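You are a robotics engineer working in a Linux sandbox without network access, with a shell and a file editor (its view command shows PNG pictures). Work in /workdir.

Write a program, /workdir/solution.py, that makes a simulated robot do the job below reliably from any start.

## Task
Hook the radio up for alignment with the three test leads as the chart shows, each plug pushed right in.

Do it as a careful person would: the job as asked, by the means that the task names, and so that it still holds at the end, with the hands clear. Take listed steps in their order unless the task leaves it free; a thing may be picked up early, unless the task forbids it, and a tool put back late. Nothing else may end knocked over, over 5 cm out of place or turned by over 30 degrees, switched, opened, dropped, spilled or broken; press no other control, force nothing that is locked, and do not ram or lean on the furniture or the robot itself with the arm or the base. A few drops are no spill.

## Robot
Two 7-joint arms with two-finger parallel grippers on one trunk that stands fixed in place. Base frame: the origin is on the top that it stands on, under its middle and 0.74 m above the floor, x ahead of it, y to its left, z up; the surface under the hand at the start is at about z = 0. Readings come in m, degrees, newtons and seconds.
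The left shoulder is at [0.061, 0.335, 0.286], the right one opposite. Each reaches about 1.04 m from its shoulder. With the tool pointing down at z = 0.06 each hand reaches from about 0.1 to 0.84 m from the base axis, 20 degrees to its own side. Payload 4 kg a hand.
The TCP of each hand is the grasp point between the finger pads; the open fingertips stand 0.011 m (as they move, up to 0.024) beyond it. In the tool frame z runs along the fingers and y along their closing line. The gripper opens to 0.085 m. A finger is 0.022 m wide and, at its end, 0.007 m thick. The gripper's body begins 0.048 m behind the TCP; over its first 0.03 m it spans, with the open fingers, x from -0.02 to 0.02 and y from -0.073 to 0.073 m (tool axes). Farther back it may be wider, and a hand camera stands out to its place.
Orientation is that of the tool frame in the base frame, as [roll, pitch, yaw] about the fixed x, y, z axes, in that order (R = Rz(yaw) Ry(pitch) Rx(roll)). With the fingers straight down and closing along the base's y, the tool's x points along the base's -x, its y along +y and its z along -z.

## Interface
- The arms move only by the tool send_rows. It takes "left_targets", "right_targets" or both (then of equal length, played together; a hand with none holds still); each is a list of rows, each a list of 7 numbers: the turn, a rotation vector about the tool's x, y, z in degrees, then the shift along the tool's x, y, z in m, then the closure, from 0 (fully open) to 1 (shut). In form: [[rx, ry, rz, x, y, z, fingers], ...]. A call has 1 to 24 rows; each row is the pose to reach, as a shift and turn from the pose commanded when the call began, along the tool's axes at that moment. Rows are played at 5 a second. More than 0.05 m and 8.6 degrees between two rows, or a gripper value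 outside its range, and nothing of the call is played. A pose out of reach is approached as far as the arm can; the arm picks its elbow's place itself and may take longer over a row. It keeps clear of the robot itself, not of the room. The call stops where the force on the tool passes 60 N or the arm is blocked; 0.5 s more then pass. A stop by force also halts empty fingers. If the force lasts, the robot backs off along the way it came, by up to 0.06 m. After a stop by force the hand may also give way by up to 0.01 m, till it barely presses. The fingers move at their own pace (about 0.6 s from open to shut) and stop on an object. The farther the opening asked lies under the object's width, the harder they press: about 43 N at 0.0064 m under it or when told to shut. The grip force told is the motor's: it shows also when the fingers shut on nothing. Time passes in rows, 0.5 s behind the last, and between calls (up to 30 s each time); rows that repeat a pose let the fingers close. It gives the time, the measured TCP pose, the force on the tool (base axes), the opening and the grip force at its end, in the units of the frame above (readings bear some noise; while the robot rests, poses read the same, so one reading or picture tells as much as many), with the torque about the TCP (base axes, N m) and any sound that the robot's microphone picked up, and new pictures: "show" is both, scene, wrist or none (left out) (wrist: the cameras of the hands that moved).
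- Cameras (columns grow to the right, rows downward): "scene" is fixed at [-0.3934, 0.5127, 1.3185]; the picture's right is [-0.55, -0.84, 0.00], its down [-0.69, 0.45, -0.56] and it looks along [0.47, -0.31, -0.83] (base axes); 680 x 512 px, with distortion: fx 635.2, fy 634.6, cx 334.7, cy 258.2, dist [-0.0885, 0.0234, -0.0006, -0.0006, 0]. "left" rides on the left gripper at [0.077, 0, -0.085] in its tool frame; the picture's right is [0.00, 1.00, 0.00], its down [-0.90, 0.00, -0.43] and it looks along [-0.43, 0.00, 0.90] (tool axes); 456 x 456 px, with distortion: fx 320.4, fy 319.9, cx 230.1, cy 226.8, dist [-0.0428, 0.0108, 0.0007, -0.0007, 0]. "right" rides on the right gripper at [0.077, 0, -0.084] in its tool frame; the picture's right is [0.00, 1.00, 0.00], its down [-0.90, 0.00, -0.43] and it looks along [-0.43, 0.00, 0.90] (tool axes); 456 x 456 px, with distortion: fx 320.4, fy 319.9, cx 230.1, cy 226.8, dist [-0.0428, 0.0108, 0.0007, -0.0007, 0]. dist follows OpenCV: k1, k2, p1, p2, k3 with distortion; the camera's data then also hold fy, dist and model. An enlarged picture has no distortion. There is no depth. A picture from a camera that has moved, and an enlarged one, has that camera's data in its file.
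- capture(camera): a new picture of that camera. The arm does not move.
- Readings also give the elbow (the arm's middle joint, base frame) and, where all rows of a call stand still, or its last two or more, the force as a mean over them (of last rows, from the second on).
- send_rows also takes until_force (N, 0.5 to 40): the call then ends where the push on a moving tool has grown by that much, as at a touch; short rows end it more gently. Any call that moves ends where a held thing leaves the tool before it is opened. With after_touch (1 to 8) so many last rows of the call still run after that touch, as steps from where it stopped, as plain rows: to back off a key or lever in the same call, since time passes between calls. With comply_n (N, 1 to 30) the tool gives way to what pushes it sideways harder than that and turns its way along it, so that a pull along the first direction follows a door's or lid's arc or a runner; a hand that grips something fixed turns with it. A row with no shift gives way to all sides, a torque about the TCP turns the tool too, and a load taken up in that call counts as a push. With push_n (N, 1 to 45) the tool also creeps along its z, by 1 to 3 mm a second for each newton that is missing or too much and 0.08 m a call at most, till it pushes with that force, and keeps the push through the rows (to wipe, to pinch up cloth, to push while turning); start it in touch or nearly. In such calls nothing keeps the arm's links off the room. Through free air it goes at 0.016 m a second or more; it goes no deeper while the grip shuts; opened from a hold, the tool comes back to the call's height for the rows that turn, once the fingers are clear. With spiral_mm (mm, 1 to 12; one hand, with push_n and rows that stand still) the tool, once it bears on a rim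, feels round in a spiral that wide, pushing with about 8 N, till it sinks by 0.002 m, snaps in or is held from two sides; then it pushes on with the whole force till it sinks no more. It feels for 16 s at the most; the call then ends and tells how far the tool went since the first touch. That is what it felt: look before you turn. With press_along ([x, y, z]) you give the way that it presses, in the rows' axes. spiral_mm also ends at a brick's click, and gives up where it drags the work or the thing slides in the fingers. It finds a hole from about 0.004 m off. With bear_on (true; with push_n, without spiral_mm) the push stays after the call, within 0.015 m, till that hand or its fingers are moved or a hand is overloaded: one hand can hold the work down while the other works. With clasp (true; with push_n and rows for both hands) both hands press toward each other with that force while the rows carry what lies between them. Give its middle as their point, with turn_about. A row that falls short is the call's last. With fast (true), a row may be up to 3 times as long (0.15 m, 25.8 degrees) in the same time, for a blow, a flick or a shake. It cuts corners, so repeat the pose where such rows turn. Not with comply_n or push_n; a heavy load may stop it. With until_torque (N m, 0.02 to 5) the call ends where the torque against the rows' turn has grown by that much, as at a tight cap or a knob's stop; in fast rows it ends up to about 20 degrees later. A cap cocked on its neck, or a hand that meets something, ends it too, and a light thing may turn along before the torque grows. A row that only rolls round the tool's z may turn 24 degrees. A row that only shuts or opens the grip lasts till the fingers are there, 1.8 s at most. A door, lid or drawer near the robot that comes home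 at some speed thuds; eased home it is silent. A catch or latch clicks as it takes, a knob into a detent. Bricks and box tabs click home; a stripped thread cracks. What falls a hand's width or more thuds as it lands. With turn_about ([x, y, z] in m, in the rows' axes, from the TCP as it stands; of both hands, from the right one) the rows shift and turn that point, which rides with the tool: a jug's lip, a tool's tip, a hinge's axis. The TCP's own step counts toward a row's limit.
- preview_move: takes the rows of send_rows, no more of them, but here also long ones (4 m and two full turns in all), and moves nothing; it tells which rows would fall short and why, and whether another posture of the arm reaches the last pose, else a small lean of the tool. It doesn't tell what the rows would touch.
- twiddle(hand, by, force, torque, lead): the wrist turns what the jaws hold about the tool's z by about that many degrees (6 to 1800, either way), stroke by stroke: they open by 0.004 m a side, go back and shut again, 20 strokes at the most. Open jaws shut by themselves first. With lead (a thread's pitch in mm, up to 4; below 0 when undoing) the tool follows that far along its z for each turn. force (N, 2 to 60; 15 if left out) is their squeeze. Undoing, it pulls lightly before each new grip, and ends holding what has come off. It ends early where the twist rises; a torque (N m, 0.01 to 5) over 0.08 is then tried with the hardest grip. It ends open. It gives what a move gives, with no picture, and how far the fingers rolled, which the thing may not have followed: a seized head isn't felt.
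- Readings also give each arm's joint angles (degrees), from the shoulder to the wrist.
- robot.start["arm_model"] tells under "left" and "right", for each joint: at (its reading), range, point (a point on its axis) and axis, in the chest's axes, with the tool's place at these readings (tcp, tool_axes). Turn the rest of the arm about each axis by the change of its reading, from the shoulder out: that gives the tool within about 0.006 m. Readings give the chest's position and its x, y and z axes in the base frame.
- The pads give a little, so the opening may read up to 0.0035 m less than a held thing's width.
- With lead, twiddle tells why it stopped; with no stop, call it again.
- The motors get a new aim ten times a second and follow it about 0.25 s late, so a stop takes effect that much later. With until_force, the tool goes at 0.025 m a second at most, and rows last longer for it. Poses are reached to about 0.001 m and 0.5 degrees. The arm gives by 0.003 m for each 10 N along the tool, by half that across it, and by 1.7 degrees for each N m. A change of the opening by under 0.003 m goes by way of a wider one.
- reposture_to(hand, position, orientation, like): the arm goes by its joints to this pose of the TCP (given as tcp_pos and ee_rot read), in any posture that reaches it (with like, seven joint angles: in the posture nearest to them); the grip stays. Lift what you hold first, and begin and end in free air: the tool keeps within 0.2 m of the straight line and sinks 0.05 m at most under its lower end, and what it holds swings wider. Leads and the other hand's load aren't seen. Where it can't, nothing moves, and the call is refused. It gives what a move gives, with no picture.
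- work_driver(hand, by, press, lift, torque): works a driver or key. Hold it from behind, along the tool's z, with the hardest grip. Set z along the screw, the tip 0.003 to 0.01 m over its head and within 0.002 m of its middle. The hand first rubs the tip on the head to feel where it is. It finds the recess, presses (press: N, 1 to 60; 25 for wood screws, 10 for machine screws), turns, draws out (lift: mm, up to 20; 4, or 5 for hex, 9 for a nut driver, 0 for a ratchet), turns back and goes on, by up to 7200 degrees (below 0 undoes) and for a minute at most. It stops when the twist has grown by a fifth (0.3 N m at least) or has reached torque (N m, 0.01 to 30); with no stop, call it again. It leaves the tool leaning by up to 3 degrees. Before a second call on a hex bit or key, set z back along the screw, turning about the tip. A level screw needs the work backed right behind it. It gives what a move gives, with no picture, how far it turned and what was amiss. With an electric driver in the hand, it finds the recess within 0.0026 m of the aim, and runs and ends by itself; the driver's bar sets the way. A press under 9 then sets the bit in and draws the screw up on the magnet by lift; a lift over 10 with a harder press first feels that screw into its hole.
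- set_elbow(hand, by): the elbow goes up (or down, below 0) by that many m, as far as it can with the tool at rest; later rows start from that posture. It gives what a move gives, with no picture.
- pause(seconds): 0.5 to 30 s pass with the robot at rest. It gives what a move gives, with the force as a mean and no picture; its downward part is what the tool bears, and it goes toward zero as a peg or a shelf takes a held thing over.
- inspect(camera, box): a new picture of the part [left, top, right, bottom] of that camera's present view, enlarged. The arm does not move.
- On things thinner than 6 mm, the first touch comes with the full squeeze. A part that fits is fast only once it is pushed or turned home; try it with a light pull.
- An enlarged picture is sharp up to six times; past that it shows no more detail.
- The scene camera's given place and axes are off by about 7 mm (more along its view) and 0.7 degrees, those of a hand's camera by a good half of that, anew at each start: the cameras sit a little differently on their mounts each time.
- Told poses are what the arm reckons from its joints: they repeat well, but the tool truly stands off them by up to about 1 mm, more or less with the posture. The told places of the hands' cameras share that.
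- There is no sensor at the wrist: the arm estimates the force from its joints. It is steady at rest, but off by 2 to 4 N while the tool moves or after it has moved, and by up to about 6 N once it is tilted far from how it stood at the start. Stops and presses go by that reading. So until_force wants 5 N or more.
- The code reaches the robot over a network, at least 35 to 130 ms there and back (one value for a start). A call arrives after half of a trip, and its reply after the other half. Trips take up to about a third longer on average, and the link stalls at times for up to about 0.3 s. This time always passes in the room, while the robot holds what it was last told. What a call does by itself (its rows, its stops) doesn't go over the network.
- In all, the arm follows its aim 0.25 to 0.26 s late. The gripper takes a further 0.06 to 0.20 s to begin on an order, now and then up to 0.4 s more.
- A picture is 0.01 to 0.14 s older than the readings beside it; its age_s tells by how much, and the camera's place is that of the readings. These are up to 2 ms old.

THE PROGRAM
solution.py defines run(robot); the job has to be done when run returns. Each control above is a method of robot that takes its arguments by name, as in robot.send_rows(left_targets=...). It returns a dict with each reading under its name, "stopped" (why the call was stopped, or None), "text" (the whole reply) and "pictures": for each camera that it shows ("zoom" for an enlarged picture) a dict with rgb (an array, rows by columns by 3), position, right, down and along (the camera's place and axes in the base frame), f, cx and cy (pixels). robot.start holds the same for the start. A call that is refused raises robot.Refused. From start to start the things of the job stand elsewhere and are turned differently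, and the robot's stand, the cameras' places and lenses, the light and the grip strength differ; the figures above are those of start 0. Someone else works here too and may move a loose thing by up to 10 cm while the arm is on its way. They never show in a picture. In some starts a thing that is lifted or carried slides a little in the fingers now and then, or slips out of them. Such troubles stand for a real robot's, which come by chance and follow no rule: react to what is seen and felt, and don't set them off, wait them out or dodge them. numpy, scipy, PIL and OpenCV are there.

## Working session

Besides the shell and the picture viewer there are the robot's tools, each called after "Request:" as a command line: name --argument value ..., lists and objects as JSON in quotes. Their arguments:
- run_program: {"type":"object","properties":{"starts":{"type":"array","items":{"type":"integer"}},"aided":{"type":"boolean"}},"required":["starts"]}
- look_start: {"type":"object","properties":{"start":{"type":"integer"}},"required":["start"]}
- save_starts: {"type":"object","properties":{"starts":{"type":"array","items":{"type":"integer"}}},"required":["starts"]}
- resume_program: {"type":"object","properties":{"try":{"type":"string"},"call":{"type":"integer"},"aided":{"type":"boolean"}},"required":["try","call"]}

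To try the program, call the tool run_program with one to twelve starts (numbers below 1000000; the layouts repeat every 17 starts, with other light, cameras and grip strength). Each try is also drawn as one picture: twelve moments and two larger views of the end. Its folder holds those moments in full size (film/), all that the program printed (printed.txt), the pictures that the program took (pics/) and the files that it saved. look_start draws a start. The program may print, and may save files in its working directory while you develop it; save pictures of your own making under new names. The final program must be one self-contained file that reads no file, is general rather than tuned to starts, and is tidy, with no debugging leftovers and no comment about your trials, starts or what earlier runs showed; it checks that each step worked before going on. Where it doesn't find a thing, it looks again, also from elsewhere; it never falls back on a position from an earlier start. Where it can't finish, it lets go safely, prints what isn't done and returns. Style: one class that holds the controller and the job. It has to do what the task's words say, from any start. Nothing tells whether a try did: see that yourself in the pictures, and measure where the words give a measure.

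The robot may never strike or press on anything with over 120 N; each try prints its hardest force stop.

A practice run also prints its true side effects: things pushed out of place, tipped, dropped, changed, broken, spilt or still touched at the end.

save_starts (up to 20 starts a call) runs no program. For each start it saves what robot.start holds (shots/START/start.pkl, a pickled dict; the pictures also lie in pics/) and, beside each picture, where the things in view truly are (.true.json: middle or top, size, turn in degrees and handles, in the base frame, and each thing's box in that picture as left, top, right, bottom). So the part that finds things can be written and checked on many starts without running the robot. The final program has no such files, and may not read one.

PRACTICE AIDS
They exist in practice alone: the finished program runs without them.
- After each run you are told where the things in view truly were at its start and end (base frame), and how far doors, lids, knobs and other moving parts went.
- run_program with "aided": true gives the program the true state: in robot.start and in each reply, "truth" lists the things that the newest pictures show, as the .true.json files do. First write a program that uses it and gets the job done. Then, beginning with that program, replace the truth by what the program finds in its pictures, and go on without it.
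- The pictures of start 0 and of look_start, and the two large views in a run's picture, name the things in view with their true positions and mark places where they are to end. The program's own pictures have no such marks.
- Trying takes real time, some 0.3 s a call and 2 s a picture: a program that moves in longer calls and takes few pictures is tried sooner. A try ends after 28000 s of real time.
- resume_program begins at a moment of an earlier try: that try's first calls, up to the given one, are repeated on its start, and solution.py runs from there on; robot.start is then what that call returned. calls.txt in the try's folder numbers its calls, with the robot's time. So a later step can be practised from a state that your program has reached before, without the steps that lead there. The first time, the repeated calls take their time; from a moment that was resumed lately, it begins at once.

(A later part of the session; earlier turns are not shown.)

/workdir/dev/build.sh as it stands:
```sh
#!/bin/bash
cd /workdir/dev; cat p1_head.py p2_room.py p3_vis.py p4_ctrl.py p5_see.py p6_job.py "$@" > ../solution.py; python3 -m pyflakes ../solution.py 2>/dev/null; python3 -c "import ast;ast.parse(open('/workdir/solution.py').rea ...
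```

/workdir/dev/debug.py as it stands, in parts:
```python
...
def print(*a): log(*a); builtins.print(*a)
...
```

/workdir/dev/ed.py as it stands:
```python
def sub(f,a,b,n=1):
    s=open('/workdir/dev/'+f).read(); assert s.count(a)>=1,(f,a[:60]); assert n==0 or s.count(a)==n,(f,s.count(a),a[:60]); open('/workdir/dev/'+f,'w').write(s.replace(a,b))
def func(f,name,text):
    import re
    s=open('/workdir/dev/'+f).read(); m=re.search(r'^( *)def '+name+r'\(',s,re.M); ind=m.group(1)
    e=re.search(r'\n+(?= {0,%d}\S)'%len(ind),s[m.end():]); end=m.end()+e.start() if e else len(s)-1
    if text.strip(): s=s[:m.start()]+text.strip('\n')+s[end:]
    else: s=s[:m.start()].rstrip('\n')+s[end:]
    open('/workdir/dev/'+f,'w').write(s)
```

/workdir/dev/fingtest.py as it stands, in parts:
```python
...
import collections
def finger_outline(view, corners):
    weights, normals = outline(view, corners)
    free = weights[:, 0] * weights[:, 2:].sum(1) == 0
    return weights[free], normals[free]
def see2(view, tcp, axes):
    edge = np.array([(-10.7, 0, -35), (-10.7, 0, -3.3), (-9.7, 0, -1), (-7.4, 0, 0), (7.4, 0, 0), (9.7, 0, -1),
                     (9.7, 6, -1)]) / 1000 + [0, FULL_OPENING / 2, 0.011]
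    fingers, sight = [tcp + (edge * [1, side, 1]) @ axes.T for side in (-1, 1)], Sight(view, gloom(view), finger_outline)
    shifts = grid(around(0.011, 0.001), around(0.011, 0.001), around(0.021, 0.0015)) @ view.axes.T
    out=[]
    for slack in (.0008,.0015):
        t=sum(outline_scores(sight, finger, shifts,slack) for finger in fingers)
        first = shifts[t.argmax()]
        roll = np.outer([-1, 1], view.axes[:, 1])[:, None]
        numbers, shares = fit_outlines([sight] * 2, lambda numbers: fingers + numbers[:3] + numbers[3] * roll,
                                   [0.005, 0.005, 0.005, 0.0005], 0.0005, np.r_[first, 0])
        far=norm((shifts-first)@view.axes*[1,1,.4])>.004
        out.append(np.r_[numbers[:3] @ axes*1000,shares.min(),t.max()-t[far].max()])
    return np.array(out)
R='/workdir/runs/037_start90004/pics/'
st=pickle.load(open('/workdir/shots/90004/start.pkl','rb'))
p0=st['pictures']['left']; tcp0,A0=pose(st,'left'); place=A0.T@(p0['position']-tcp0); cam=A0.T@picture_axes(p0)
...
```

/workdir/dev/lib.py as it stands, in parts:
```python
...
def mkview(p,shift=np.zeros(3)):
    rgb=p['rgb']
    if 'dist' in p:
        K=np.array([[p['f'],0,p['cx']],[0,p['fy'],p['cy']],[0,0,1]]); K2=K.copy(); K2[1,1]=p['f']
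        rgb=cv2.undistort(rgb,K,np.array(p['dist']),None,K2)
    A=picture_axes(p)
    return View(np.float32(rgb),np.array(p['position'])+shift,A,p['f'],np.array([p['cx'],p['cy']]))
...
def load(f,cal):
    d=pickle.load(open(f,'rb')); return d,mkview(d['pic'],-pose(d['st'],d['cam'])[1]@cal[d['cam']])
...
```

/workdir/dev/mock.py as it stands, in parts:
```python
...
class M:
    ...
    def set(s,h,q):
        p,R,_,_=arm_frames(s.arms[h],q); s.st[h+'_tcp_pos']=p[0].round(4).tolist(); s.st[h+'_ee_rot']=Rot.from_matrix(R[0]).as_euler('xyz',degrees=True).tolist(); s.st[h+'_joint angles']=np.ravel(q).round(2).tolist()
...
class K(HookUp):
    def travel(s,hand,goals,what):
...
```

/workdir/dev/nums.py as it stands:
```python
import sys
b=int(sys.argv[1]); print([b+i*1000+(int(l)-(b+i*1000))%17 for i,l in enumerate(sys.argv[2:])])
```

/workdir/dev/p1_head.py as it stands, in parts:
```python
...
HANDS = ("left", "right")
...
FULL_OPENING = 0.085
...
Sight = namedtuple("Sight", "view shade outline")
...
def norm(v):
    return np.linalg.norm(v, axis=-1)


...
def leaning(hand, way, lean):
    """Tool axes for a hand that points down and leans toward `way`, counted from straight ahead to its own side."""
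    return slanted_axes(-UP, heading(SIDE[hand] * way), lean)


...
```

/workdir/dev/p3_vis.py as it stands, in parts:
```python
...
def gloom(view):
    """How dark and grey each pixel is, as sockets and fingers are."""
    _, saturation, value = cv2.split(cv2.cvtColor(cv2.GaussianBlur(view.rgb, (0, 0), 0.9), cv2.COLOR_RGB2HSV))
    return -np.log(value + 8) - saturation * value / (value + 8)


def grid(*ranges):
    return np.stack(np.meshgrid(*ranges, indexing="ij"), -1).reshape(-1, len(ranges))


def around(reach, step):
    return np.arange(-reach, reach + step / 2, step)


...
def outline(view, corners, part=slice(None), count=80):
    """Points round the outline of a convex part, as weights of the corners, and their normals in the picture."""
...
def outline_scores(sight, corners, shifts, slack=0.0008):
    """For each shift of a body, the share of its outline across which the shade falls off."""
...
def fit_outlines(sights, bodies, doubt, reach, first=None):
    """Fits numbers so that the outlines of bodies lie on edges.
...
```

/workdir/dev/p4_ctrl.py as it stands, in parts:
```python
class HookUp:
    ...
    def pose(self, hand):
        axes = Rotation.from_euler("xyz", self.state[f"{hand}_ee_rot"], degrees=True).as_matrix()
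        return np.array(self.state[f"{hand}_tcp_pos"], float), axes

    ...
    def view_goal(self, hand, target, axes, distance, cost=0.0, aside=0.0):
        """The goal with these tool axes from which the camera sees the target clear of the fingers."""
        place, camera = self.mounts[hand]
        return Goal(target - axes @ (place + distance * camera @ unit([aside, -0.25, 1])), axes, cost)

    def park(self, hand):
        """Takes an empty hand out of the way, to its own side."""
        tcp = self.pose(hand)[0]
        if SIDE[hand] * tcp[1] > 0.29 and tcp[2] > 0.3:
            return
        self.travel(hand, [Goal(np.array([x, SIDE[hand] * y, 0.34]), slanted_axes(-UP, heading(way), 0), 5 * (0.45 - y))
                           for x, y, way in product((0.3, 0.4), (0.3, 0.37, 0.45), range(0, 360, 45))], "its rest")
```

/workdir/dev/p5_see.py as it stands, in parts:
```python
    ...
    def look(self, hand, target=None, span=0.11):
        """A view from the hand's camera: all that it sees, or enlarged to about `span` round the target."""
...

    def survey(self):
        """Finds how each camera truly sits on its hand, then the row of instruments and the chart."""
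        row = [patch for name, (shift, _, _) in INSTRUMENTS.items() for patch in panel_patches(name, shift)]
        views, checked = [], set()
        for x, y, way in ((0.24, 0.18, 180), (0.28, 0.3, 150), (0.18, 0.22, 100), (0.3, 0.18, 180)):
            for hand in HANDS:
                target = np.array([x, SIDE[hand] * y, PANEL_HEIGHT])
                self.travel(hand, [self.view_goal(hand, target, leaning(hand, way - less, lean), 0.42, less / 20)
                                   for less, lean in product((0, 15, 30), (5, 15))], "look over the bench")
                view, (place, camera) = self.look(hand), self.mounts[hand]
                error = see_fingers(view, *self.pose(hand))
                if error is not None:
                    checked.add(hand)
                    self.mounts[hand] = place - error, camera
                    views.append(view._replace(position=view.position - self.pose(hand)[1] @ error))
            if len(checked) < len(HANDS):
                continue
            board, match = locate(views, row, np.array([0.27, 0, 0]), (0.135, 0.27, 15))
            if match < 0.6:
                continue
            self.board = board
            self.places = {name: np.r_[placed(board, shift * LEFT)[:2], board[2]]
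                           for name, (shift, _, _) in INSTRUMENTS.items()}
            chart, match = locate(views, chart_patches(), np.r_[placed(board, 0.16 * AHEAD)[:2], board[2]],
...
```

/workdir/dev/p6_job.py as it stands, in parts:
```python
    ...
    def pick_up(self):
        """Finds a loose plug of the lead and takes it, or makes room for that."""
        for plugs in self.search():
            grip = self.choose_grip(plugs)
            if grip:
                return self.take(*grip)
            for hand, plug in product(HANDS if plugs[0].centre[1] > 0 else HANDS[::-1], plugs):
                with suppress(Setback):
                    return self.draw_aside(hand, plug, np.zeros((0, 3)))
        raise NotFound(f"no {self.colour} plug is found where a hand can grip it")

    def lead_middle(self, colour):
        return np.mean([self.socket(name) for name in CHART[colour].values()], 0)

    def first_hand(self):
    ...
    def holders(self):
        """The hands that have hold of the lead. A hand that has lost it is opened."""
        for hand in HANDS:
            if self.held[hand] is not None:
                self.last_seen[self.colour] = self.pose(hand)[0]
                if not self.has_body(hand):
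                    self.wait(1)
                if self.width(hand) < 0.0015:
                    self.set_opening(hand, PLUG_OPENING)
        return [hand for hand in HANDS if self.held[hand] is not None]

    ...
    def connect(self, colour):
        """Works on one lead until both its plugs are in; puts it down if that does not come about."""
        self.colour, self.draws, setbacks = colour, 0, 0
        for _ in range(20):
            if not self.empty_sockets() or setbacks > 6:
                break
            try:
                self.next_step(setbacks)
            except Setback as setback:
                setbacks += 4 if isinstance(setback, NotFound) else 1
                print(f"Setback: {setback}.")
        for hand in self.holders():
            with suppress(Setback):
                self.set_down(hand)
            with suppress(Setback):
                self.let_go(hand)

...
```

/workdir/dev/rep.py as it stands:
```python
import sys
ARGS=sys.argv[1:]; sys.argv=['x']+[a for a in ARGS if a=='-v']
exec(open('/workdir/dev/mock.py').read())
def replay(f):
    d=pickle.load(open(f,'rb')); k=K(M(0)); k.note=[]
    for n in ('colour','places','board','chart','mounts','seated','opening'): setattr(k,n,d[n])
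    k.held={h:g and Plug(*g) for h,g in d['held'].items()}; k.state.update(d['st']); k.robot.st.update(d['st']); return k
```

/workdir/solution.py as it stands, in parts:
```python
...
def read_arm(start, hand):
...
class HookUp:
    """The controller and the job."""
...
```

```bash
cd /workdir && cat > /tmp/e.py <<'E'
exec(open('/workdir/dev/ed.py').read())
func('p3_vis.py','see_fingers','''
def finger_outline(view, corners):
    """The outline of a fingertip, less the side from the first corner that runs across the finger itself."""
    weights, normals = outline(view, corners)
    free = weights[:, 0] * weights[:, 2:].sum(1) == 0
    return weights[free], normals[free]


def see_fingers(view, tcp, axes):
    """How far off their true place (tool axes) the wide open fingertips appear; None if they are not seen well."""
    edge = np.array([(-10.7, 0, -35), (-10.7, 0, -3.3), (-9.7, 0, -1), (-7.4, 0, 0), (7.4, 0, 0), (9.7, 0, -1),
                     (9.7, 6, -1)]) / 1000 + [0, FULL_OPENING / 2, 0.011]
    fingers = [tcp + (edge * [1, side, 1]) @ axes.T for side in (-1, 1)]
    sight = Sight(view, gloom(view), finger_outline)
    shifts = grid(around(0.011, 0.001), around(0.011, 0.001), around(0.021, 0.0015)) @ view.axes.T
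    first = shifts[sum(outline_scores(sight, finger, shifts) for finger in fingers).argmax()]
    roll = np.outer([-1, 1], view.axes[:, 1])[:, None]
    numbers, shares = fit_outlines([sight] * 2, lambda numbers: fingers + numbers[:3] + numbers[3] * roll,
                                   [0.005, 0.005, 0.005, 0.0005], 0.0005, np.r_[first, 0])
    return numbers[:3] @ axes if shares.min() > 0.45 else None
''')
sub('p5_see.py','''    def survey(self):''','''    def check_camera(self, hand, measured):
        """Measures by the fingers where the camera truly sits. Takes that on, and says so, once two looks agree."""
        place, camera = self.mounts[hand]
        error = see_fingers(self.look(hand), *self.pose(hand))
        if error is None:
            return False
        measured.append(place - error)
        alike = [earlier for earlier in measured if norm(earlier - measured[-1]) < 0.002]
        if len(alike) > 1:
            self.mounts[hand] = np.mean(alike, 0), camera
        return len(alike) > 1

    def survey(self):''')
sub('p5_see.py','''        views, checked = [], set()
''','''        views, checked, measured = [], set(), {hand: [] for hand in HANDS}
        for hand in HANDS:
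            self.check_camera(hand, measured[hand])
''')
sub('p5_see.py','''                self.travel(hand, [self.view_goal(hand, target, leaning(hand, way - less, lean), 0.42, less / 20)
                                   for less, lean in product((0, 15, 30), (5, 15))], "look over the bench")
                view, (place, camera) = self.look(hand), self.mounts[hand]
                error = see_fingers(view, *self.pose(hand))
                if error is not None:
                    checked.add(hand)
                    self.mounts[hand] = place - error, camera
                    views.append(view._replace(position=view.position - self.pose(hand)[1] @ error))
''','''                with suppress(Setback):
                    self.travel(hand, [self.view_goal(hand, target, leaning(hand, way - less, lean), 0.42, less / 20)
                                       for less, lean in product((0, 15, 30), (5, 15))], "look over the bench")
                    if hand in checked or self.check_camera(hand, measured[hand]):
                        checked.add(hand)
                        views.append(self.look(hand))
''')
sub('p6_job.py','''            for hand in HANDS:
                self.park(hand)
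        except Setback as setback:
            print(f"Stopped: {setback}.")
''','''        except Setback as setback:
            print(f"Stopped: {setback}.")
        for hand in HANDS:
            with suppress(Setback):
                self.park(hand)
''')
E
python3 /tmp/e.py && bash dev/build.sh debug.py; awk 'length>120{print FILENAME": "FNR}' dev/p1_head.py dev/p2_room.py dev/p3_vis.py dev/p4_ctrl.py dev/p5_see.py dev/p6_job.py; cat > /tmp/c.py <<'E'
exec(open('/workdir/dev/lib.py').read())
n=bad=0; W=[]
for f in sorted(glob.glob('/workdir/shots/*/start.pkl')):
    st=pickle.load(open(f,'rb'))
    for h in HANDS:
        e=see_fingers(mkview(st['pictures'][h]),*pose(st,h)); n+=1; W.append(st[h+'_width'])
        if e is None or norm(e)>.013: print(f,h,e)
print(n,min(W))
E
python3 /tmp/c.py; cat dev/rand.py dev/rand.sh; grep -n "survey" -B1 -A8 dev/mock.py | cut -c1-220
```

```text
1694 ../solution.py
/workdir/shots/2/start.pkl left [ 0.01 -0.   -0.01]
/workdir/shots/900007/start.pkl left [-0.01 -0.    0.01]
76 0.0851
exec(open('/workdir/dev/rep.py').read())
import io,contextlib
for seed in [int(a) for a in ARGS if a.isdigit()]:
    r=np.random.default_rng(seed); U=r.uniform; m=M(seed); by=U(-.22,.2); bx=U(.221,.237)
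    m.T=[dict(name='portable radio',centre=[bx,by+.0875,.046],yaw=U(-92,-88)),dict(name='hook-up chart',centre=[U(.433,.455),by+U(-.05,.15),.133],yaw=U(-98,-82))]
    for c,(a,b) in dict(red=(.5,.59),yellow=(.42,.52),blue=(-.51,-.41)).items():
        yaw=U(-130,-50); mid=np.array([U(.11,.39),by+U(a,b),.007])
        for s in (-1,1): m.T.append(dict(name=c+' plug',centre=mid+s*.0275*heading(yaw),yaw=yaw))
    k=K(m); out=io.StringIO()
    with contextlib.redirect_stdout(sys.stdout if V else out):
        try: k.run()
        except KeyError: k.note.append('FAIL')
    bad=[n for n in k.note if n.startswith(('FAIL','NOWAY','INNER','|'))]
    print(seed,f'{bx:.3f} {by:.2f}',' '.join(bad) if len(set(bad))>1 else 'ok',{l for l in out.getvalue().splitlines() if 'six' not in l} or '',flush=True)
cd /workdir/dev; export OMP_NUM_THREADS=1 OPENBLAS_NUM_THREADS=1; (python3 rand.py $(seq $1 2 $2) > /tmp/ra 2>&1 & python3 rand.py $(seq $(($1+1)) 2 $2) > /tmp/rb 2>&1; wait); cat /tmp/ra /tmp/rb | grep -c " ok $"; cat /tmp/ra /tmp/rb | grep -v " ok $" | cut -c1-220
35-        return g
36:    def survey(s):
37-        s.note=[]
38-        for t in s.robot.T:
39-            pl=np.array([*t['centre'][:2],t.get('yaw',0)+90])
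40-            if t['name']=='hook-up chart': s.chart=np.r_[placed(pl,np.array([-.0965,0,0]))[:2],pl[2]]
41-            for k in INSTRUMENTS:
42-                if k in t['name']: s.board=np.r_[placed(pl,-LEFT*INSTRUMENTS[k][0])[:2],pl[2]]
43-        for k in INSTRUMENTS: s.places[k]=np.r_[placed(s.board,LEFT*INSTRUMENTS[k][0])[:2],s.board[2]]
44-        if s.chart is None: s.chart=s.board+[.115,0,0]
```

```bash
cd /workdir && sed -n 1,34p dev/mock.py | cut -c1-230
```

```text
import sys,pickle,json,time,numpy as np
exec(compile(''.join(open(f'/workdir/dev/{_f}.py').read() for _f in 'p1_head p2_room p3_vis p4_ctrl p5_see p6_job'.split()),'/workdir/solution.py','exec'))
np.set_printoptions(suppress=True,precision=3,linewidth=200)
Rot=Rotation; V='-v' in sys.argv
see_clutter=lambda *a:np.zeros((0,3))
class M:
    class Refused(Exception): pass
    def __init__(s,i):
        s.start=pickle.load(open(f'/workdir/shots/{i%17}/start.pkl','rb')); s.arms={h:read_arm(s.start,h) for h in HANDS}; s.st=dict(s.start)
        th={}
        for c in ['scene','left','right']:
            for t in json.load(open(f'/workdir/shots/{i%17}/pics/000_{c}.true.json'))['things']: th[(t['name'],tuple(t['centre']))]=t
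        s.T=list(th.values()); s.st['text']='snap'; s.st['stopped']=None
    def set(s,h,q):
        p,R,_,_=arm_frames(s.arms[h],q); s.st[h+'_tcp_pos']=p[0].round(4).tolist(); s.st[h+'_ee_rot']=Rot.from_matrix(R[0]).as_euler('xyz',degrees=True).tolist(); s.st[h+'_joint angles']=np.ravel(q).round(2).tolist()
    def send_rows(s,**k):
        for h in HANDS:
            if h+'_targets' in k:
                r=np.array(k[h+'_targets']); q=np.array(s.st[h+'_joint angles']); p,R,_,_=arm_frames(s.arms[h],q)
                d=np.diff(np.vstack([np.zeros(7),r]),axis=0); assert len(r)<=24 and norm(d[:,3:6]).max()<.05 and norm(d[:,:3]).max()<8.6,(len(r),norm(d[:,3:6]).max(),norm(d[:,:3]).max())
                T,ok=arm_follow(s.arms[h],q,(p+r[:,3:6]@R[0].T)[None],(R[0]@Rot.from_rotvec(r[:,:3],degrees=True).as_matrix())[None]); s.set(h,T[0,-1]); s.st[h+'_width']=max(.014,.085*(1-r[-1,6])); s.st['time']=round(s.st['time']+
                if joint_room(s.arms[h],T).min()<1: print('   LIMIT')
        return s.st
    def reposture_to(s,hand,position,orientation,like): s.rp=True; s.set(hand,np.array(like)); s.st['time']+=3; return s.st
    def pause(s,**k): return s.st
class K(HookUp):
    def travel(s,hand,goals,what):
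        s.robot.rp=False
        try: g=super().travel(hand,goals,what)
        except Setback: s.note.append('NOWAY:'+what); raise
        A=s.pose(hand)[1]; way=SIDE[hand]*np.degrees(np.arctan2(A[1,0],A[0,0]))
        if s.robot.rp and s.held[hand] is not None: s.note.append('*'+what[:4])
        if V: print(f"  {s.state['time']} {hand} {what} {s.pose(hand)[0]} way {way:.0f} q {s.joints(hand).round().astype(int)}")
        if what in SOCKETS or what.startswith(('offer','the hanging','watch ','lay')) and 'the hanging' not in what[2:]: s.note.append(f"{what.replace('watch ','w')[:5]}{way:.0f}"+(f"/{abs(s.pose(hand)[0][1]-s.socket(what[6:])[1])
```

```bash
cd /workdir && python3 dev/nums.py 100000 6 7 8 10 12 0 2 4 5 13
```

```text
[100000, 101004, 102008, 103013, 104001, 105009, 106014, 107002, 108006, 109000]
```

```bash
cd /workdir && cat > dev/survtest.py <<'E'
exec(open('/workdir/dev/rep.py').read())
import glob
for f in sorted(glob.glob('/workdir/shots/9000*/start.pkl'))[::2]:
    m=M(0); m.start=pickle.load(open(f,'rb')); m.arms={h:read_arm(m.start,h) for h in HANDS}; m.st.update(m.start); m.st['stopped']=None
    k=K(m); k.note=[]; n=[]; k.check_camera=lambda h,me:n.append(h) and False
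    try: HookUp.survey(k)
    except Setback as e: pass
    for h in HANDS:
        with suppress(Setback): k.park(h)
    print(f.split('/')[-2],len(n),k.note,end='; ')
E
OMP_NUM_THREADS=1 python3 dev/survtest.py 2>&1 | tail -12; tail -3 solution.py | cut -c1-80
```

```text
900001 10 []; 900003 10 []; 900005 10 []; 900007 10 []; 900009 10 []; 900011 10 []; 900013 10 []; 900015 10 []; 900017 10 []; 900019 10 []; 90004 10 [];     if 'push_n' in k: log('   drew',_mm(shifts[-1]),s.pose(hand)[0],s.force(hand
    return r
Debug.send=_send
```

Request:
run_program --starts '[90004,55015,100000,101004,102008,103013,104001,105009,106014,107002,108006,109000]'

```text
start 90004: the program ran to its end; ended at 423 s after 246 calls; force stops 0; side effects: none; picture: runs/039_start90004/film.png
truly, at the start (base frame, m): red test lead middle [0.466, 0.724, 0.003]; red plug middle [0.351, 0.705, 0.007], turned -67.0 degrees; red plug middle [0.373, 0.654, 0.007], turned -67.0 degrees; yellow test lead middle [0.256, 0.616, 0.003]; yellow plug middle [0.129, 0.612, 0.007], turned -76.0 degrees; yellow plug middle [0.143, 0.558, 0.007], turned -76.0 degrees; blue test lead middle [0.29, -0.298, 0.003]; blue plug middle [0.174, -0.349, 0.007], turned -54.0 degrees; blue plug middle [0.206, -0.393, 0.007], turned -54.0 degrees; hook-up chart middle [0.439, 0.123, 0.133], turned -89.0 degrees; output meter middle [0.236, 0.01, 0.046], turned -90.0 degrees; test board middle [0.235, 0.117, 0.006], turned -90.0 degrees; portable radio middle [0.234, 0.205, 0.046], turned -90.0 degrees; test speaker middle [0.237, -0.16, 0.04], turned -90.0 degrees; signal generator middle [0.233, 0.385, 0.046], turned -90.0 degrees
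truly, at the end (base frame, m): red test lead middle [0.245, 0.291, 0.102]; red plug middle [0.193, 0.346, 0.084], turned 141.0 degrees; red plug middle [0.194, 0.264, 0.084], turned 35.0 degrees; yellow test lead middle [0.233, 0.07, 0.098]; yellow plug middle [0.195, 0.144, 0.074], turned 111.0 degrees; yellow plug middle [0.196, 0.009, 0.074], turned 81.0 degrees; blue test lead middle [0.24, -0.097, 0.1]; blue plug middle [0.196, -0.051, 0.074], turned 139.0 degrees; blue plug middle [0.197, -0.161, 0.074], turned 70.0 degrees; signal generator middle [0.233, 0.385, 0.046], turned -90.0 degrees; test speaker middle [0.237, -0.16, 0.04], turned -90.0 degrees; portable radio middle [0.234, 0.205, 0.046], turned -90.0 degrees; hook-up chart middle [0.439, 0.123, 0.133], turned -89.0 degrees
All six plugs are in.

start 55015: the program ran to its end; ended at 450 s after 256 calls; force stops 0; side effects: none; picture: runs/039_start55015/film.png
truly, at the start (base frame, m): red test lead middle [0.362, 0.56, 0.004]; red plug middle [0.251, 0.602, 0.007], turned -102.0 degrees; red plug middle [0.249, 0.554, 0.007], turned -102.0 degrees; yellow test lead middle [0.274, 0.562, 0.003]; yellow plug middle [0.152, 0.526, 0.007], turned -61.0 degrees; yellow plug middle [0.179, 0.478, 0.007], turned -61.0 degrees; blue test lead middle [0.467, -0.418, 0.003]; blue plug middle [0.342, -0.44, 0.007], turned -68.0 degrees; blue plug middle [0.363, -0.491, 0.007], turned -68.0 degrees; hook-up chart middle [0.44, 0.068, 0.133], turned -89.0 degrees; portable radio middle [0.229, 0.077, 0.046], turned -91.0 degrees; test board middle [0.227, -0.01, 0.006], turned -91.0 degrees; output meter middle [0.225, -0.117, 0.046], turned -91.0 degrees; folded blue t-shirt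 middle [0.239, 0.938, 0.029], turned -89.0 degrees; folded blue t-shirt middle [0.246, 0.941, 0.009], turned -91.0 degrees; signal generator middle [0.234, 0.257, 0.046], turned -91.0 degrees
truly, at the end (base frame, m): red test lead middle [0.239, 0.165, 0.101]; red plug middle [0.193, 0.22, 0.084], turned 111.0 degrees; red plug middle [0.19, 0.138, 0.084], turned 22.0 degrees; yellow test lead middle [0.236, -0.052, 0.104]; yellow plug middle [0.188, 0.018, 0.074], turned 121.0 degrees; yellow plug middle [0.185, -0.117, 0.074], turned 10.0 degrees; blue test lead middle [0.231, -0.228, 0.102]; blue plug middle [0.183, -0.177, 0.074], turned 157.0 degrees; blue plug middle [0.181, -0.286, 0.074], turned 59.0 degrees; test speaker middle [0.221, -0.287, 0.04], turned -91.0 degrees; signal generator middle [0.233, 0.257, 0.046], turned -91.0 degrees
All six plugs are in.

start 100000: the program ran to its end; ended at 440 s after 245 calls; force stops 0; side effects: none; picture: runs/039_start100000/film.png
truly, at the start (base frame, m): red test lead middle [0.466, 0.724, 0.003]; red plug middle [0.351, 0.705, 0.007], turned -67.0 degrees; red plug middle [0.373, 0.654, 0.007], turned -67.0 degrees; yellow test lead middle [0.256, 0.616, 0.003]; yellow plug middle [0.129, 0.612, 0.007], turned -76.0 degrees; yellow plug middle [0.143, 0.558, 0.007], turned -76.0 degrees; blue test lead middle [0.29, -0.298, 0.003]; blue plug middle [0.174, -0.349, 0.007], turned -54.0 degrees; blue plug middle [0.206, -0.393, 0.007], turned -54.0 degrees; hook-up chart middle [0.439, 0.123, 0.133], turned -89.0 degrees; output meter middle [0.236, 0.01, 0.046], turned -90.0 degrees; portable radio middle [0.234, 0.205, 0.046], turned -90.0 degrees; test board middle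 [0.235, 0.117, 0.006], turned -90.0 degrees; test speaker middle [0.237, -0.16, 0.04], turned -90.0 degrees
truly, at the end (base frame, m): red test lead middle [0.248, 0.291, 0.102]; red plug middle [0.193, 0.346, 0.084], turned 142.0 degrees; red plug middle [0.194, 0.265, 0.084], turned 5.0 degrees; yellow test lead middle [0.235, 0.073, 0.1]; yellow plug middle [0.195, 0.145, 0.074], turned 111.0 degrees; yellow plug middle [0.196, 0.009, 0.074], turned 68.0 degrees; blue test lead middle [0.24, -0.096, 0.1]; blue plug middle [0.196, -0.051, 0.074], turned 133.0 degrees; blue plug middle [0.197, -0.161, 0.074], turned 69.0 degrees; signal generator middle [0.233, 0.385, 0.046], turned -90.0 degrees; test speaker middle [0.237, -0.16, 0.04], turned -90.0 degrees; portable radio middle [0.234, 0.205, 0.046], turned -90.0 degrees; hook-up chart middle [0.439, 0.123, 0.133], turned -89.0 degrees
All six plugs are in.

start 101004: the program ran to its end; ended at 413 s after 233 calls; force stops 0; side effects: none; picture: runs/039_start101004/film.png
truly, at the start (base frame, m): red test lead middle [0.226, 0.603, 0.003]; red plug middle [0.132, 0.673, 0.007], turned -113.0 degrees; red plug middle [0.111, 0.622, 0.007], turned -113.0 degrees; yellow test lead middle [0.48, 0.504, 0.003]; yellow plug middle [0.389, 0.592, 0.007], turned -121.0 degrees; yellow plug middle [0.36, 0.545, 0.007], turned -121.0 degrees; blue test lead middle [0.473, -0.362, 0.003]; blue plug middle [0.349, -0.34, 0.007], turned -88.0 degrees; blue plug middle [0.351, -0.395, 0.007], turned -88.0 degrees; hook-up chart middle [0.436, 0.136, 0.133], turned -88.0 degrees; output meter middle [0.23, 0.013, 0.046], turned -90.0 degrees; test board middle [0.23, 0.12, 0.006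], turned -90.0 degrees; portable radio middle [0.23, 0.208, 0.046], turned -90.0 degrees; test speaker middle [0.23, -0.157, 0.04], turned -90.0 degrees; signal generator middle [0.23, 0.388, 0.046], turned -90.0 degrees
truly, at the end (base frame, m): red test lead middle [0.244, 0.298, 0.102]; red plug middle [0.19, 0.35, 0.084], turned 141.0 degrees; red plug middle [0.19, 0.268, 0.084], turned -54.0 degrees; yellow test lead middle [0.23, 0.076, 0.101]; yellow plug middle [0.19, 0.148, 0.074], turned 110.0 degrees; yellow plug middle [0.19, 0.013, 0.074], turned 69.0 degrees; blue test lead middle [0.237, -0.097, 0.102]; blue plug middle [0.19, -0.047, 0.074], turned 142.0 degrees; blue plug middle [0.19, -0.157, 0.074], turned 69.0 degrees; signal generator middle [0.23, 0.388, 0.046], turned -90.0 degrees; test speaker middle [0.23, -0.157, 0.04], turned -90.0 degrees; portable radio middle [0.23, 0.208, 0.046], turned -90.0 degrees; hook-up chart middle [0.436, 0.136, 0.133], turned -88.0 degrees
All six plugs are in.

start 102008: the program ran to its end; ended at 409 s after 245 calls; force stops 0; side effects: none; picture: runs/039_start102008/film.png
truly, at the start (base frame, m): red test lead middle [0.433, 0.63, 0.003]; red plug middle [0.335, 0.693, 0.007], turned -109.0 degrees; red plug middle [0.317, 0.641, 0.007], turned -109.0 degrees; yellow test lead middle [0.242, 0.581, 0.003]; yellow plug middle [0.121, 0.618, 0.007], turned -94.0 degrees; yellow plug middle [0.116, 0.563, 0.007], turned -94.0 degrees; blue test lead middle [0.458, -0.373, 0.003]; blue plug middle [0.349, -0.31, 0.007], turned -108.0 degrees; blue plug middle [0.332, -0.362, 0.007], turned -108.0 degrees; hook-up chart middle [0.449, 0.125, 0.133], turned -96.0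 degrees; output meter middle [0.229, -0.03, 0.046], turned -89.0 degrees; portable radio middle [0.226, 0.165, 0.046], turned -89.0 degrees; test board middle [0.227, 0.077, 0.006], turned -89.0 degrees; folded blue t-shirt middle [0.239, 1.038, 0.029], turned -89.0 degrees; folded blue t-shirt middle [0.246, 1.041, 0.009], turned -91.0 degrees; test speaker middle [0.231, -0.2, 0.04], turned -89.0 degrees
truly, at the end (base frame, m): red test lead middle [0.237, 0.255, 0.102]; red plug middle [0.184, 0.307, 0.084], turned 121.0 degrees; red plug middle [0.185, 0.225, 0.084], turned -1.0 degrees; yellow test lead middle [0.222, 0.036, 0.1]; yellow plug middle [0.187, 0.105, 0.074], turned 112.0 degrees; yellow plug middle [0.189, -0.03, 0.074], turned 64.0 degrees; blue test lead middle [0.237, -0.137, 0.101]; blue plug middle [0.19, -0.09, 0.074], turned 149.0 degrees; blue plug middle [0.191, -0.2, 0.074], turned 69.0 degrees; signal generator middle [0.223, 0.346, 0.046], turned -89.0 degrees; test speaker middle [0.231, -0.199, 0.04], turned -89.0 degrees; portable radio middle [0.226, 0.166, 0.046], turned -89.0 degrees; hook-up chart middle [0.449, 0.125, 0.133], turned -96.0 degrees
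All six plugs are in.

start 103013: the program ran to its end; ended at 416 s after 235 calls; force stops 0; side effects: none; picture: runs/039_start103013/film.png
truly, at the start (base frame, m): red test lead middle [0.427, 0.304, 0.003]; red plug middle [0.357, 0.397, 0.007], turned -129.0 degrees; red plug middle [0.322, 0.354, 0.007], turned -129.0 degrees; yellow test lead middle [0.257, 0.212, 0.003]; yellow plug middle [0.158, 0.29, 0.007], turned -116.0 degrees; yellow plug middle [0.134, 0.241, 0.007], turned -116.0 degrees; blue test lead middle [0.312, -0.604, 0.003]; blue plug middle [0.193, -0.647, 0.007], turned -57.0 degrees; blue plug middle [0.224, -0.693, 0.007], turned -57.0 degrees; signal generator middle [0.231, 0.057, 0.046], turned -89.0 degrees; test speaker middle [0.238, -0.488, 0.04], turned -89.0 degrees; portable radio middle [0.233, -0.123, 0.046], turned -89.0 degrees; hook-up chart middle [0.45, -0.2, 0.133], turned -93.0 degrees
truly, at the end (base frame, m): red test lead middle [0.245, -0.022, 0.107]; red plug middle [0.191, 0.018, 0.084], turned 131.0 degrees; red plug middle [0.192, -0.064, 0.084], turned 17.0 degrees; yellow test lead middle [0.248, -0.251, 0.103]; yellow plug middle [0.194, -0.184, 0.074], turned 170.0 degrees; yellow plug middle [0.196, -0.319, 0.074], turned 50.0 degrees; blue test lead middle [0.246, -0.421, 0.102]; blue plug middle [0.196, -0.379, 0.074], turned 152.0 degrees; blue plug middle [0.198, -0.489, 0.074], turned 39.0 degrees; test speaker middle [0.238, -0.488, 0.04], turned -89.0 degrees; output meter middle [0.236, -0.318, 0.046], turned -89.0 degrees; hook-up chart middle [0.45, -0.2, 0.133], turned -93.0 degrees; test board middle [0.234, -0.211, 0.006], turned -89.0 degrees; folded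 blue t-shirt middle [0.239, 0.738, 0.029], turned -89.0 degrees; yellow polishing cloth middle [0.569, 0.56, 0.017], its own corners [[0.551, 0.566, 0.001], [0.525, 0.49, 0.001], [0.629, 0.551, 0.001], [0.66, 0.613, 0.001]], 22% lying open; folded blue t-shirt middle [0.246, 0.741, 0.009], turned -91.0 degrees
All six plugs are in.

start 104001: the program ran to its end; ended at 392 s after 244 calls; force stops 0; side effects: none; picture: runs/039_start104001/film.png
truly, at the start (base frame, m): red test lead middle [0.235, 0.252, 0.003]; red plug middle [0.121, 0.273, 0.007], turned -87.0 degrees; red plug middle [0.124, 0.218, 0.007], turned -87.0 degrees; yellow test lead middle [0.452, 0.242, 0.003]; yellow plug middle [0.352, 0.32, 0.007], turned -115.0 degrees; yellow plug middle [0.329, 0.27, 0.007], turned -115.0 degrees; blue test lead middle [0.382, -0.614, 0.003]; blue plug middle [0.26, -0.648, 0.007], turned -62.0 degrees; blue plug middle [0.286, -0.697, 0.007], turned -62.0 degrees; test speaker middle [0.225, -0.473, 0.04], turned -90.0 degrees; hook-up chart middle [0.435, -0.148, 0.133], turned -93.0 degrees; signal generator middle [0.222, 0.072, 0.046], turned -90.0 degrees; portable radio middle [0.223, -0.108, 0.046], turned -90.0 degrees; output meter middle [0.224, -0.303, 0.046], turned -90.0 degrees
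truly, at the end (base frame, m): red test lead middle [0.232, -0.006, 0.101]; red plug middle [0.182, 0.034, 0.084], turned 121.0 degrees; red plug middle [0.182, -0.049, 0.084], turned 23.0 degrees; yellow test lead middle [0.241, -0.244, 0.123]; yellow plug middle [0.183, -0.168, 0.074], turned 151.0 degrees; yellow plug middle [0.184, -0.303, 0.074], turned -6.0 degrees; blue test lead middle [0.234, -0.407, 0.102]; blue plug middle [0.184, -0.363, 0.074], turned 151.0 degrees; blue plug middle [0.185, -0.473, 0.074], turned 39.0 degrees; test speaker middle [0.225, -0.473, 0.04], turned -90.0 degrees; output meter middle [0.224, -0.303, 0.046], turned -90.0 degrees; hook-up chart middle [0.435, -0.148, 0.133], turned -93.0 degrees; test board middle [0.223, -0.196, 0.006], turned -90.0 degrees; folded blue t-shirt middle [0.238, 0.738, 0.029], turned -89.0 degrees; yellow polishing cloth middle [0.569, 0.561, 0.017], its own corners [[0.551, 0.566, 0.001], [0.525, 0.491, 0.001], [0.628, 0.552, 0.001], [0.66, 0.613, 0.001]], 22% lying open; folded blue t-shirt middle [0.245, 0.741, 0.009], turned -91.0 degrees
All six plugs are in.

start 105009: the program ran to its end; ended at 386 s after 234 calls; force stops 0; side effects: none; picture: runs/039_start105009/film.png
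truly, at the start (base frame, m): red test lead middle [0.27, 0.414, 0.003]; red plug middle [0.16, 0.415, 0.007], turned -88.0 degrees; red plug middle [0.162, 0.36, 0.007], turned -88.0 degrees; yellow test lead middle [0.376, 0.29, 0.003]; yellow plug middle [0.282, 0.374, 0.007], turned -120.0 degrees; blue test lead middle [0.402, -0.556, 0.003]; blue plug middle [0.279, -0.527, 0.007], turned -91.0 degrees; blue plug middle [0.278, -0.582, 0.007], turned -91.0 degrees; hook-up chart middle [0.446, -0.091, 0.133], turned -89.0 degrees; signal generator middle [0.239, 0.155, 0.046], turned -91.0 degrees; output meter middle [0.229, -0.22, 0.046], turned -91.0 degrees; test speaker middle [0.225, -0.39, 0.04], turned -91.0 degrees; test board middle [0.232, -0.113, 0.006], turned -91.0 degrees; portable radio middle [0.234, -0.025, 0.046], turned -91.0 degrees
truly, at the end (base frame, m): red test lead middle [0.233, 0.063, 0.1]; red plug middle [0.198, 0.118, 0.084], turned 111.0 degrees; red plug middle [0.196, 0.036, 0.084], turned 61.0 degrees; yellow test lead middle [0.242, -0.155, 0.104]; yellow plug middle [0.193, -0.084, 0.074], turned 141.0 degrees; yellow plug middle [0.19, -0.219, 0.074], turned 36.0 degrees; blue test lead middle [0.24, -0.325, 0.103]; blue plug middle [0.188, -0.279, 0.074], turned 176.0 degrees; blue plug middle [0.185, -0.389, 0.074], turned 39.0 degrees; test speaker middle [0.225, -0.39, 0.04], turned -91.0 degrees; output meter middle [0.23, -0.22, 0.046], turned -91.0 degrees; signal generator middle [0.239, 0.155, 0.046], turned -91.0 degrees
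All six plugs are in.

start 106014: the program ran to its end; ended at 385 s after 231 calls; force stops 0; side effects: none; picture: runs/039_start106014/film.png
truly, at the start (base frame, m): red test lead middle [0.288, 0.581, 0.003]; red plug middle [0.195, 0.624, 0.007], turned -120.0 degrees; red plug middle [0.167, 0.576, 0.007], turned -120.0 degrees; yellow test lead middle [0.434, 0.533, 0.003]; yellow plug middle [0.308, 0.546, 0.007], turned -84.0 degrees; yellow plug middle [0.314, 0.492, 0.007], turned -84.0 degrees; blue test lead middle [0.29, -0.384, 0.003]; blue plug middle [0.167, -0.415, 0.007], turned -64.0 degrees; blue plug middle [0.192, -0.464, 0.007], turned -64.0 degrees; hook-up chart middle [0.444, 0.036, 0.133], turned -91.0 degrees; output meter middle [0.23, -0.052, 0.046], turned -90.0 degrees; portable radio middle [0.23, 0.143, 0.046], turned -90.0 degrees; test board middle [0.23, 0.055, 0.006], turned -90.0 degrees; test speaker middle [0.23, -0.222, 0.04], turned -90.0 degrees; signal generator middle [0.23, 0.323, 0.046], turned -90.0 degrees
truly, at the end (base frame, m): red test lead middle [0.228, 0.236, 0.1]; red plug middle [0.19, 0.285, 0.084], turned 122.0 degrees; red plug middle [0.19, 0.203, 0.084], turned 69.0 degrees; yellow test lead middle [0.229, 0.009, 0.1]; yellow plug middle [0.19, 0.083, 0.074], turned 111.0 degrees; yellow plug middle [0.19, -0.052, 0.074], turned 62.0 degrees; blue test lead middle [0.235, -0.162, 0.101]; blue plug middle [0.19, -0.112, 0.074], turned 151.0 degrees; blue plug middle [0.19, -0.222, 0.074], turned 69.0 degrees; signal generator middle [0.23, 0.323, 0.046], turned -90.0 degrees; test speaker middle [0.23, -0.222, 0.04], turned -90.0 degrees; portable radio middle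 [0.23, 0.143, 0.046], turned -90.0 degrees
All six plugs are in.

start 107002: the program ran to its end; ended at 427 s after 236 calls; force stops 0; side effects: none; picture: runs/039_start107002/film.png
truly, at the start (base frame, m): red test lead middle [0.426, 0.592, 0.003]; red plug middle [0.31, 0.602, 0.007], turned -82.0 degrees; red plug middle [0.318, 0.548, 0.007], turned -82.0 degrees; yellow test lead middle [0.453, 0.478, 0.003]; yellow plug middle [0.327, 0.473, 0.007], turned -75.0 degrees; yellow plug middle [0.341, 0.42, 0.007], turned -75.0 degrees; blue test lead middle [0.438, -0.527, 0.003]; blue plug middle [0.33, -0.462, 0.007], turned -108.0 degrees; blue plug middle [0.313, -0.514, 0.007], turned -108.0 degrees; hook-up chart middle [0.444, 0.137, 0.133], turned -91.0 degrees; folded blue t-shirt middle [0.238, 0.938, 0.029], turned -89.0 degrees; folded blue t-shirt middle [0.245, 0.941, 0.009], turned -91.0 degrees; portable radio middle [0.229, 0.079, 0.046], turned -89.0 degrees; output meter middle [0.231, -0.116, 0.046], turned -89.0 degrees; test board middle [0.23, -0.009, 0.006], turned -89.0 degrees; yellow polishing cloth middle [0.568, 0.761, 0.017], its own corners [[0.55, 0.766, 0.001], [0.525, 0.691, 0.001], [0.628, 0.752, 0.001], [0.66, 0.813, 0.001]], 22% lying open
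truly, at the end (base frame, m): red test lead middle [0.239, 0.167, 0.101]; red plug middle [0.188, 0.22, 0.084], turned 121.0 degrees; red plug middle [0.188, 0.138, 0.084], turned 9.0 degrees; yellow test lead middle [0.239, -0.051, 0.106]; yellow plug middle [0.19, 0.018, 0.074], turned 121.0 degrees; yellow plug middle [0.191, -0.117, 0.074], turned 35.0 degrees; blue test lead middle [0.242, -0.226, 0.103]; blue plug middle [0.192, -0.177, 0.074], turned -178.0 degrees; blue plug middle [0.193, -0.287, 0.074], turned 59.0 degrees; test speaker middle [0.233, -0.286, 0.04], turned -89.0 degrees; signal generator middle [0.227, 0.259, 0.046], turned -89.0 degrees; hook-up chart middle [0.444, 0.137, 0.133], turned -91.0 degrees
All six plugs are in.

start 108006: the program ran to its end; ended at 432 s after 244 calls; force stops 0; side effects: none; picture: runs/039_start108006/film.png
truly, at the start (base frame, m): red test lead middle [0.308, 0.588, 0.003]; red plug middle [0.197, 0.621, 0.007], turned -93.0 degrees; red plug middle [0.194, 0.566, 0.007], turned -93.0 degrees; yellow test lead middle [0.32, 0.427, 0.003]; yellow plug middle [0.22, 0.504, 0.007], turned -115.0 degrees; yellow plug middle [0.196, 0.455, 0.007], turned -115.0 degrees; blue test lead middle [0.293, -0.478, 0.003]; blue plug middle [0.175, -0.432, 0.007], turned -99.0 degrees; hook-up chart middle [0.453, 0.086, 0.133], turned -92.0 degrees; portable radio middle [0.225, 0.095, 0.046], turned -90.0 degrees; output meter middle [0.225, -0.1, 0.046], turned -90.0 degrees; test board middle [0.225, 0.007, 0.006], turned -90.0 degrees; signal generator middle [0.225, 0.275, 0.046], turned -90.0 degrees; folded blue t-shirt middle [0.239, 0.938, 0.029], turned -89.0 degrees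; folded blue t-shirt middle [0.246, 0.941, 0.009], turned -91.0 degrees; test speaker middle [0.224, -0.27, 0.04], turned -90.0 degrees
truly, at the end (base frame, m): red test lead middle [0.232, 0.191, 0.101]; red plug middle [0.185, 0.237, 0.084], turned 112.0 degrees; red plug middle [0.185, 0.155, 0.084], turned 30.0 degrees; yellow test lead middle [0.232, -0.034, 0.106]; yellow plug middle [0.185, 0.035, 0.074], turned 121.0 degrees; yellow plug middle [0.184, -0.1, 0.074], turned 33.0 degrees; blue test lead middle [0.231, -0.208, 0.101]; blue plug middle [0.184, -0.16, 0.074], turned 147.0 degrees; blue plug middle [0.184, -0.27, 0.074], turned 68.0 degrees; signal generator middle [0.225, 0.275, 0.046], turned -90.0 degrees; test speaker middle [0.224, -0.27, 0.04], turned -90.0 degrees
All six plugs are in.

start 109000: the program ran to its end; ended at 387 s after 239 calls; force stops 0; side effects: none; picture: runs/039_start109000/film.png
truly, at the start (base frame, m): red test lead middle [0.351, 0.512, 0.003]; red plug middle [0.275, 0.601, 0.007], turned -125.0 degrees; red plug middle [0.243, 0.556, 0.007], turned -125.0 degrees; yellow test lead middle [0.371, 0.406, 0.003]; yellow plug middle [0.263, 0.472, 0.007], turned -109.0 degrees; yellow plug middle [0.245, 0.42, 0.007], turned -109.0 degrees; blue test lead middle [0.314, -0.448, 0.003]; blue plug middle [0.191, -0.478, 0.007], turned -64.0 degrees; blue plug middle [0.215, -0.528, 0.007], turned -64.0 degrees; test speaker middle [0.232, -0.282, 0.04], turned -89.0 degrees; signal generator middle [0.223, 0.263, 0.046], turned -89.0 degrees
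truly, at the end (base frame, m): red test lead middle [0.232, 0.18, 0.102]; red plug middle [0.184, 0.224, 0.084], turned 112.0 degrees; red plug middle [0.185, 0.142, 0.084], turned 26.0 degrees; yellow test lead middle [0.236, -0.045, 0.106]; yellow plug middle [0.187, 0.022, 0.074], turned 121.0 degrees; yellow plug middle [0.19, -0.113, 0.074], turned 25.0 degrees; blue test lead middle [0.241, -0.222, 0.102]; blue plug middle [0.19, -0.173, 0.074], turned 175.0 degrees; blue plug middle [0.192, -0.283, 0.074], turned 59.0 degrees; test speaker middle [0.232, -0.282, 0.04], turned -89.0 degrees; signal generator middle [0.223, 0.263, 0.046], turned -89.0 degrees
All six plugs are in.
```

```bash
cd /workdir && cat > dev/margins.py <<'E'
import sys,re,glob,numpy as np,collections
np.set_printoptions(suppress=True,precision=2,linewidth=200)
S=collections.defaultdict(list); num=lambda l:[float(x) for x in re.findall(r'-?\d+\.\d*',l)]
for D in sys.argv[1:]:
    L=open(D+'/log.txt').read().splitlines(); n=D[5:]; look=None; fing={'left':[],'right':[]}
    for i,l in enumerate(L):
        m=re.match(r'\s+look (\d+) (\w+) (\w+)',l)
        if m: look=m; continue
        tag=f'{n}#{look and look[1]}'
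        if 'see_fingers' in l: fing[look[3]].append(num(l))
        if 'see_gripped' in l: v=num(l); S['grip fit'].append((v[4],tag)); S['-grip shift'].append((-round(np.linalg.norm(v[:3]),1),tag))
        if 'see_socket' in l: S['-socket off'].append((-round(np.abs(num(l) or [99]).max(),1),tag))
        if 'see_plug' in l and 'see_plug' not in L[i+1] and look[2] in('look_again','hanging_plug','seat'):
            S[look[2]+' fit'].append((max(num(x)[6] for x in L[i-1:i+1] if 'see_plug' in x),tag))
        if l.startswith('    F'): v=np.array(num(l)).reshape(2,3); S['-force'].append((-round(np.linalg.norm(v,axis=1).max(),1),tag)); S['-side force'].append((-round(np.linalg.norm(v[:,:2],axis=1).max(),1),tag))
        if 'push False' in l or (l.startswith('   ! ') and 'snap' not in l) or 'Setback' in l or 'set the plug' in l: print(n,l[:150])
    for h,f in fing.items():
        if len(f)>1: S['-finger diff'].append((-round(np.linalg.norm(np.subtract(f[0] or [99]*3,f[1] or [0]*3)),1),n))
    S['snaps'].append((sum('push True' in l for l in L),n))
for k,v in S.items(): v.sort(); print(k,len(v),'median',v[len(v)//2][0],[(float(a),b) for a,b in v[:3]])
E
python3 dev/margins.py runs/036_* runs/039_*
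```

```text
look_again fit 75 median 0.92 [(0.8, '039_start102008#99'), (0.85, '039_start55015#109'), (0.86, '036_start69010#18')]
hanging_plug fit 552 median 0.79 [(0.6, '036_start66015#184'), (0.61, '039_start55015#32'), (0.62, '036_start66015#181')]
grip fit 511 median 0.85 [(0.52, '036_start63003#166'), (0.69, '036_start63003#159'), (0.69, '036_start65011#55')]
-grip shift 511 median -0.5 [(-4.9, '039_start55015#44'), (-4.2, '039_start102008#50'), (-4.1, '039_start109000#197')]
-socket off 288 median -2.1 [(-5.6, '039_start90004#126'), (-5.2, '036_start69010#46'), (-5.2, '036_start69010#49')]
-force 360 median -19.8 [(-26.8, '039_start106014#120'), (-26.6, '039_start90004#55'), (-26.3, '039_start90004#157')]
-side force 360 median -3.3 [(-11.5, '039_start103013#75'), (-11.4, '039_start101004#73'), (-11.0, '039_start103013#75')]
seat fit 144 median 0.79 [(0.42, '039_start100000#85'), (0.44, '036_start71001#131'), (0.45, '036_start62016#77')]
snaps 24 median 6 [(6.0, '036_start62016'), (6.0, '036_start63003'), (6.0, '036_start64007')]
-finger diff 24 median -0.2 [(-0.4, '039_start90004'), (-0.3, '039_start102008'), (-0.3, '039_start104001')]
```

```bash
cd /workdir && bash dev/build.sh && cp solution.py dev/final040.py && grep -cE "open\(|pickle|truth|Debug|runs/" solution.py; awk 'length>120' solution.py | wc -l; tail -22 solution.py; python3 dev/nums.py 200000 0 1 2 3 4 5 6 7 8 9 10 11; python3 dev/nums.py 300000 12 13 14 15 16 1 3 9 11 15 7 4
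```

```text
1620 ../solution.py
0
0
                self.set_down(hand)
            with suppress(Setback):
                self.let_go(hand)

    def run(self):
        """Connects the leads, the outermost first, and then goes back to any that is not done."""
        try:
            self.survey()
            for colour in 2 * sorted(CHART, key=lambda colour: -abs(self.lead_middle(colour)[1])):
                self.connect(colour)
        except Setback as setback:
            print(f"Stopped: {setback}.")
        for hand in HANDS:
            with suppress(Setback):
                self.park(hand)
        missing = [f"{colour} plug in {name}" for colour, ends in CHART.items() for name in ends.values()
                   if name not in self.seated]
        print("Not done: " + ", ".join(missing) if missing else "All six plugs are in.")


def run(robot):
    HookUp(robot).run()
[200005, 201009, 202013, 203000, 204004, 205008, 206012, 207016, 208003, 209007, 210011, 211015]
[300011, 301015, 302002, 303006, 304010, 305015, 306003, 307012, 308000, 309007, 310002, 311002]
```

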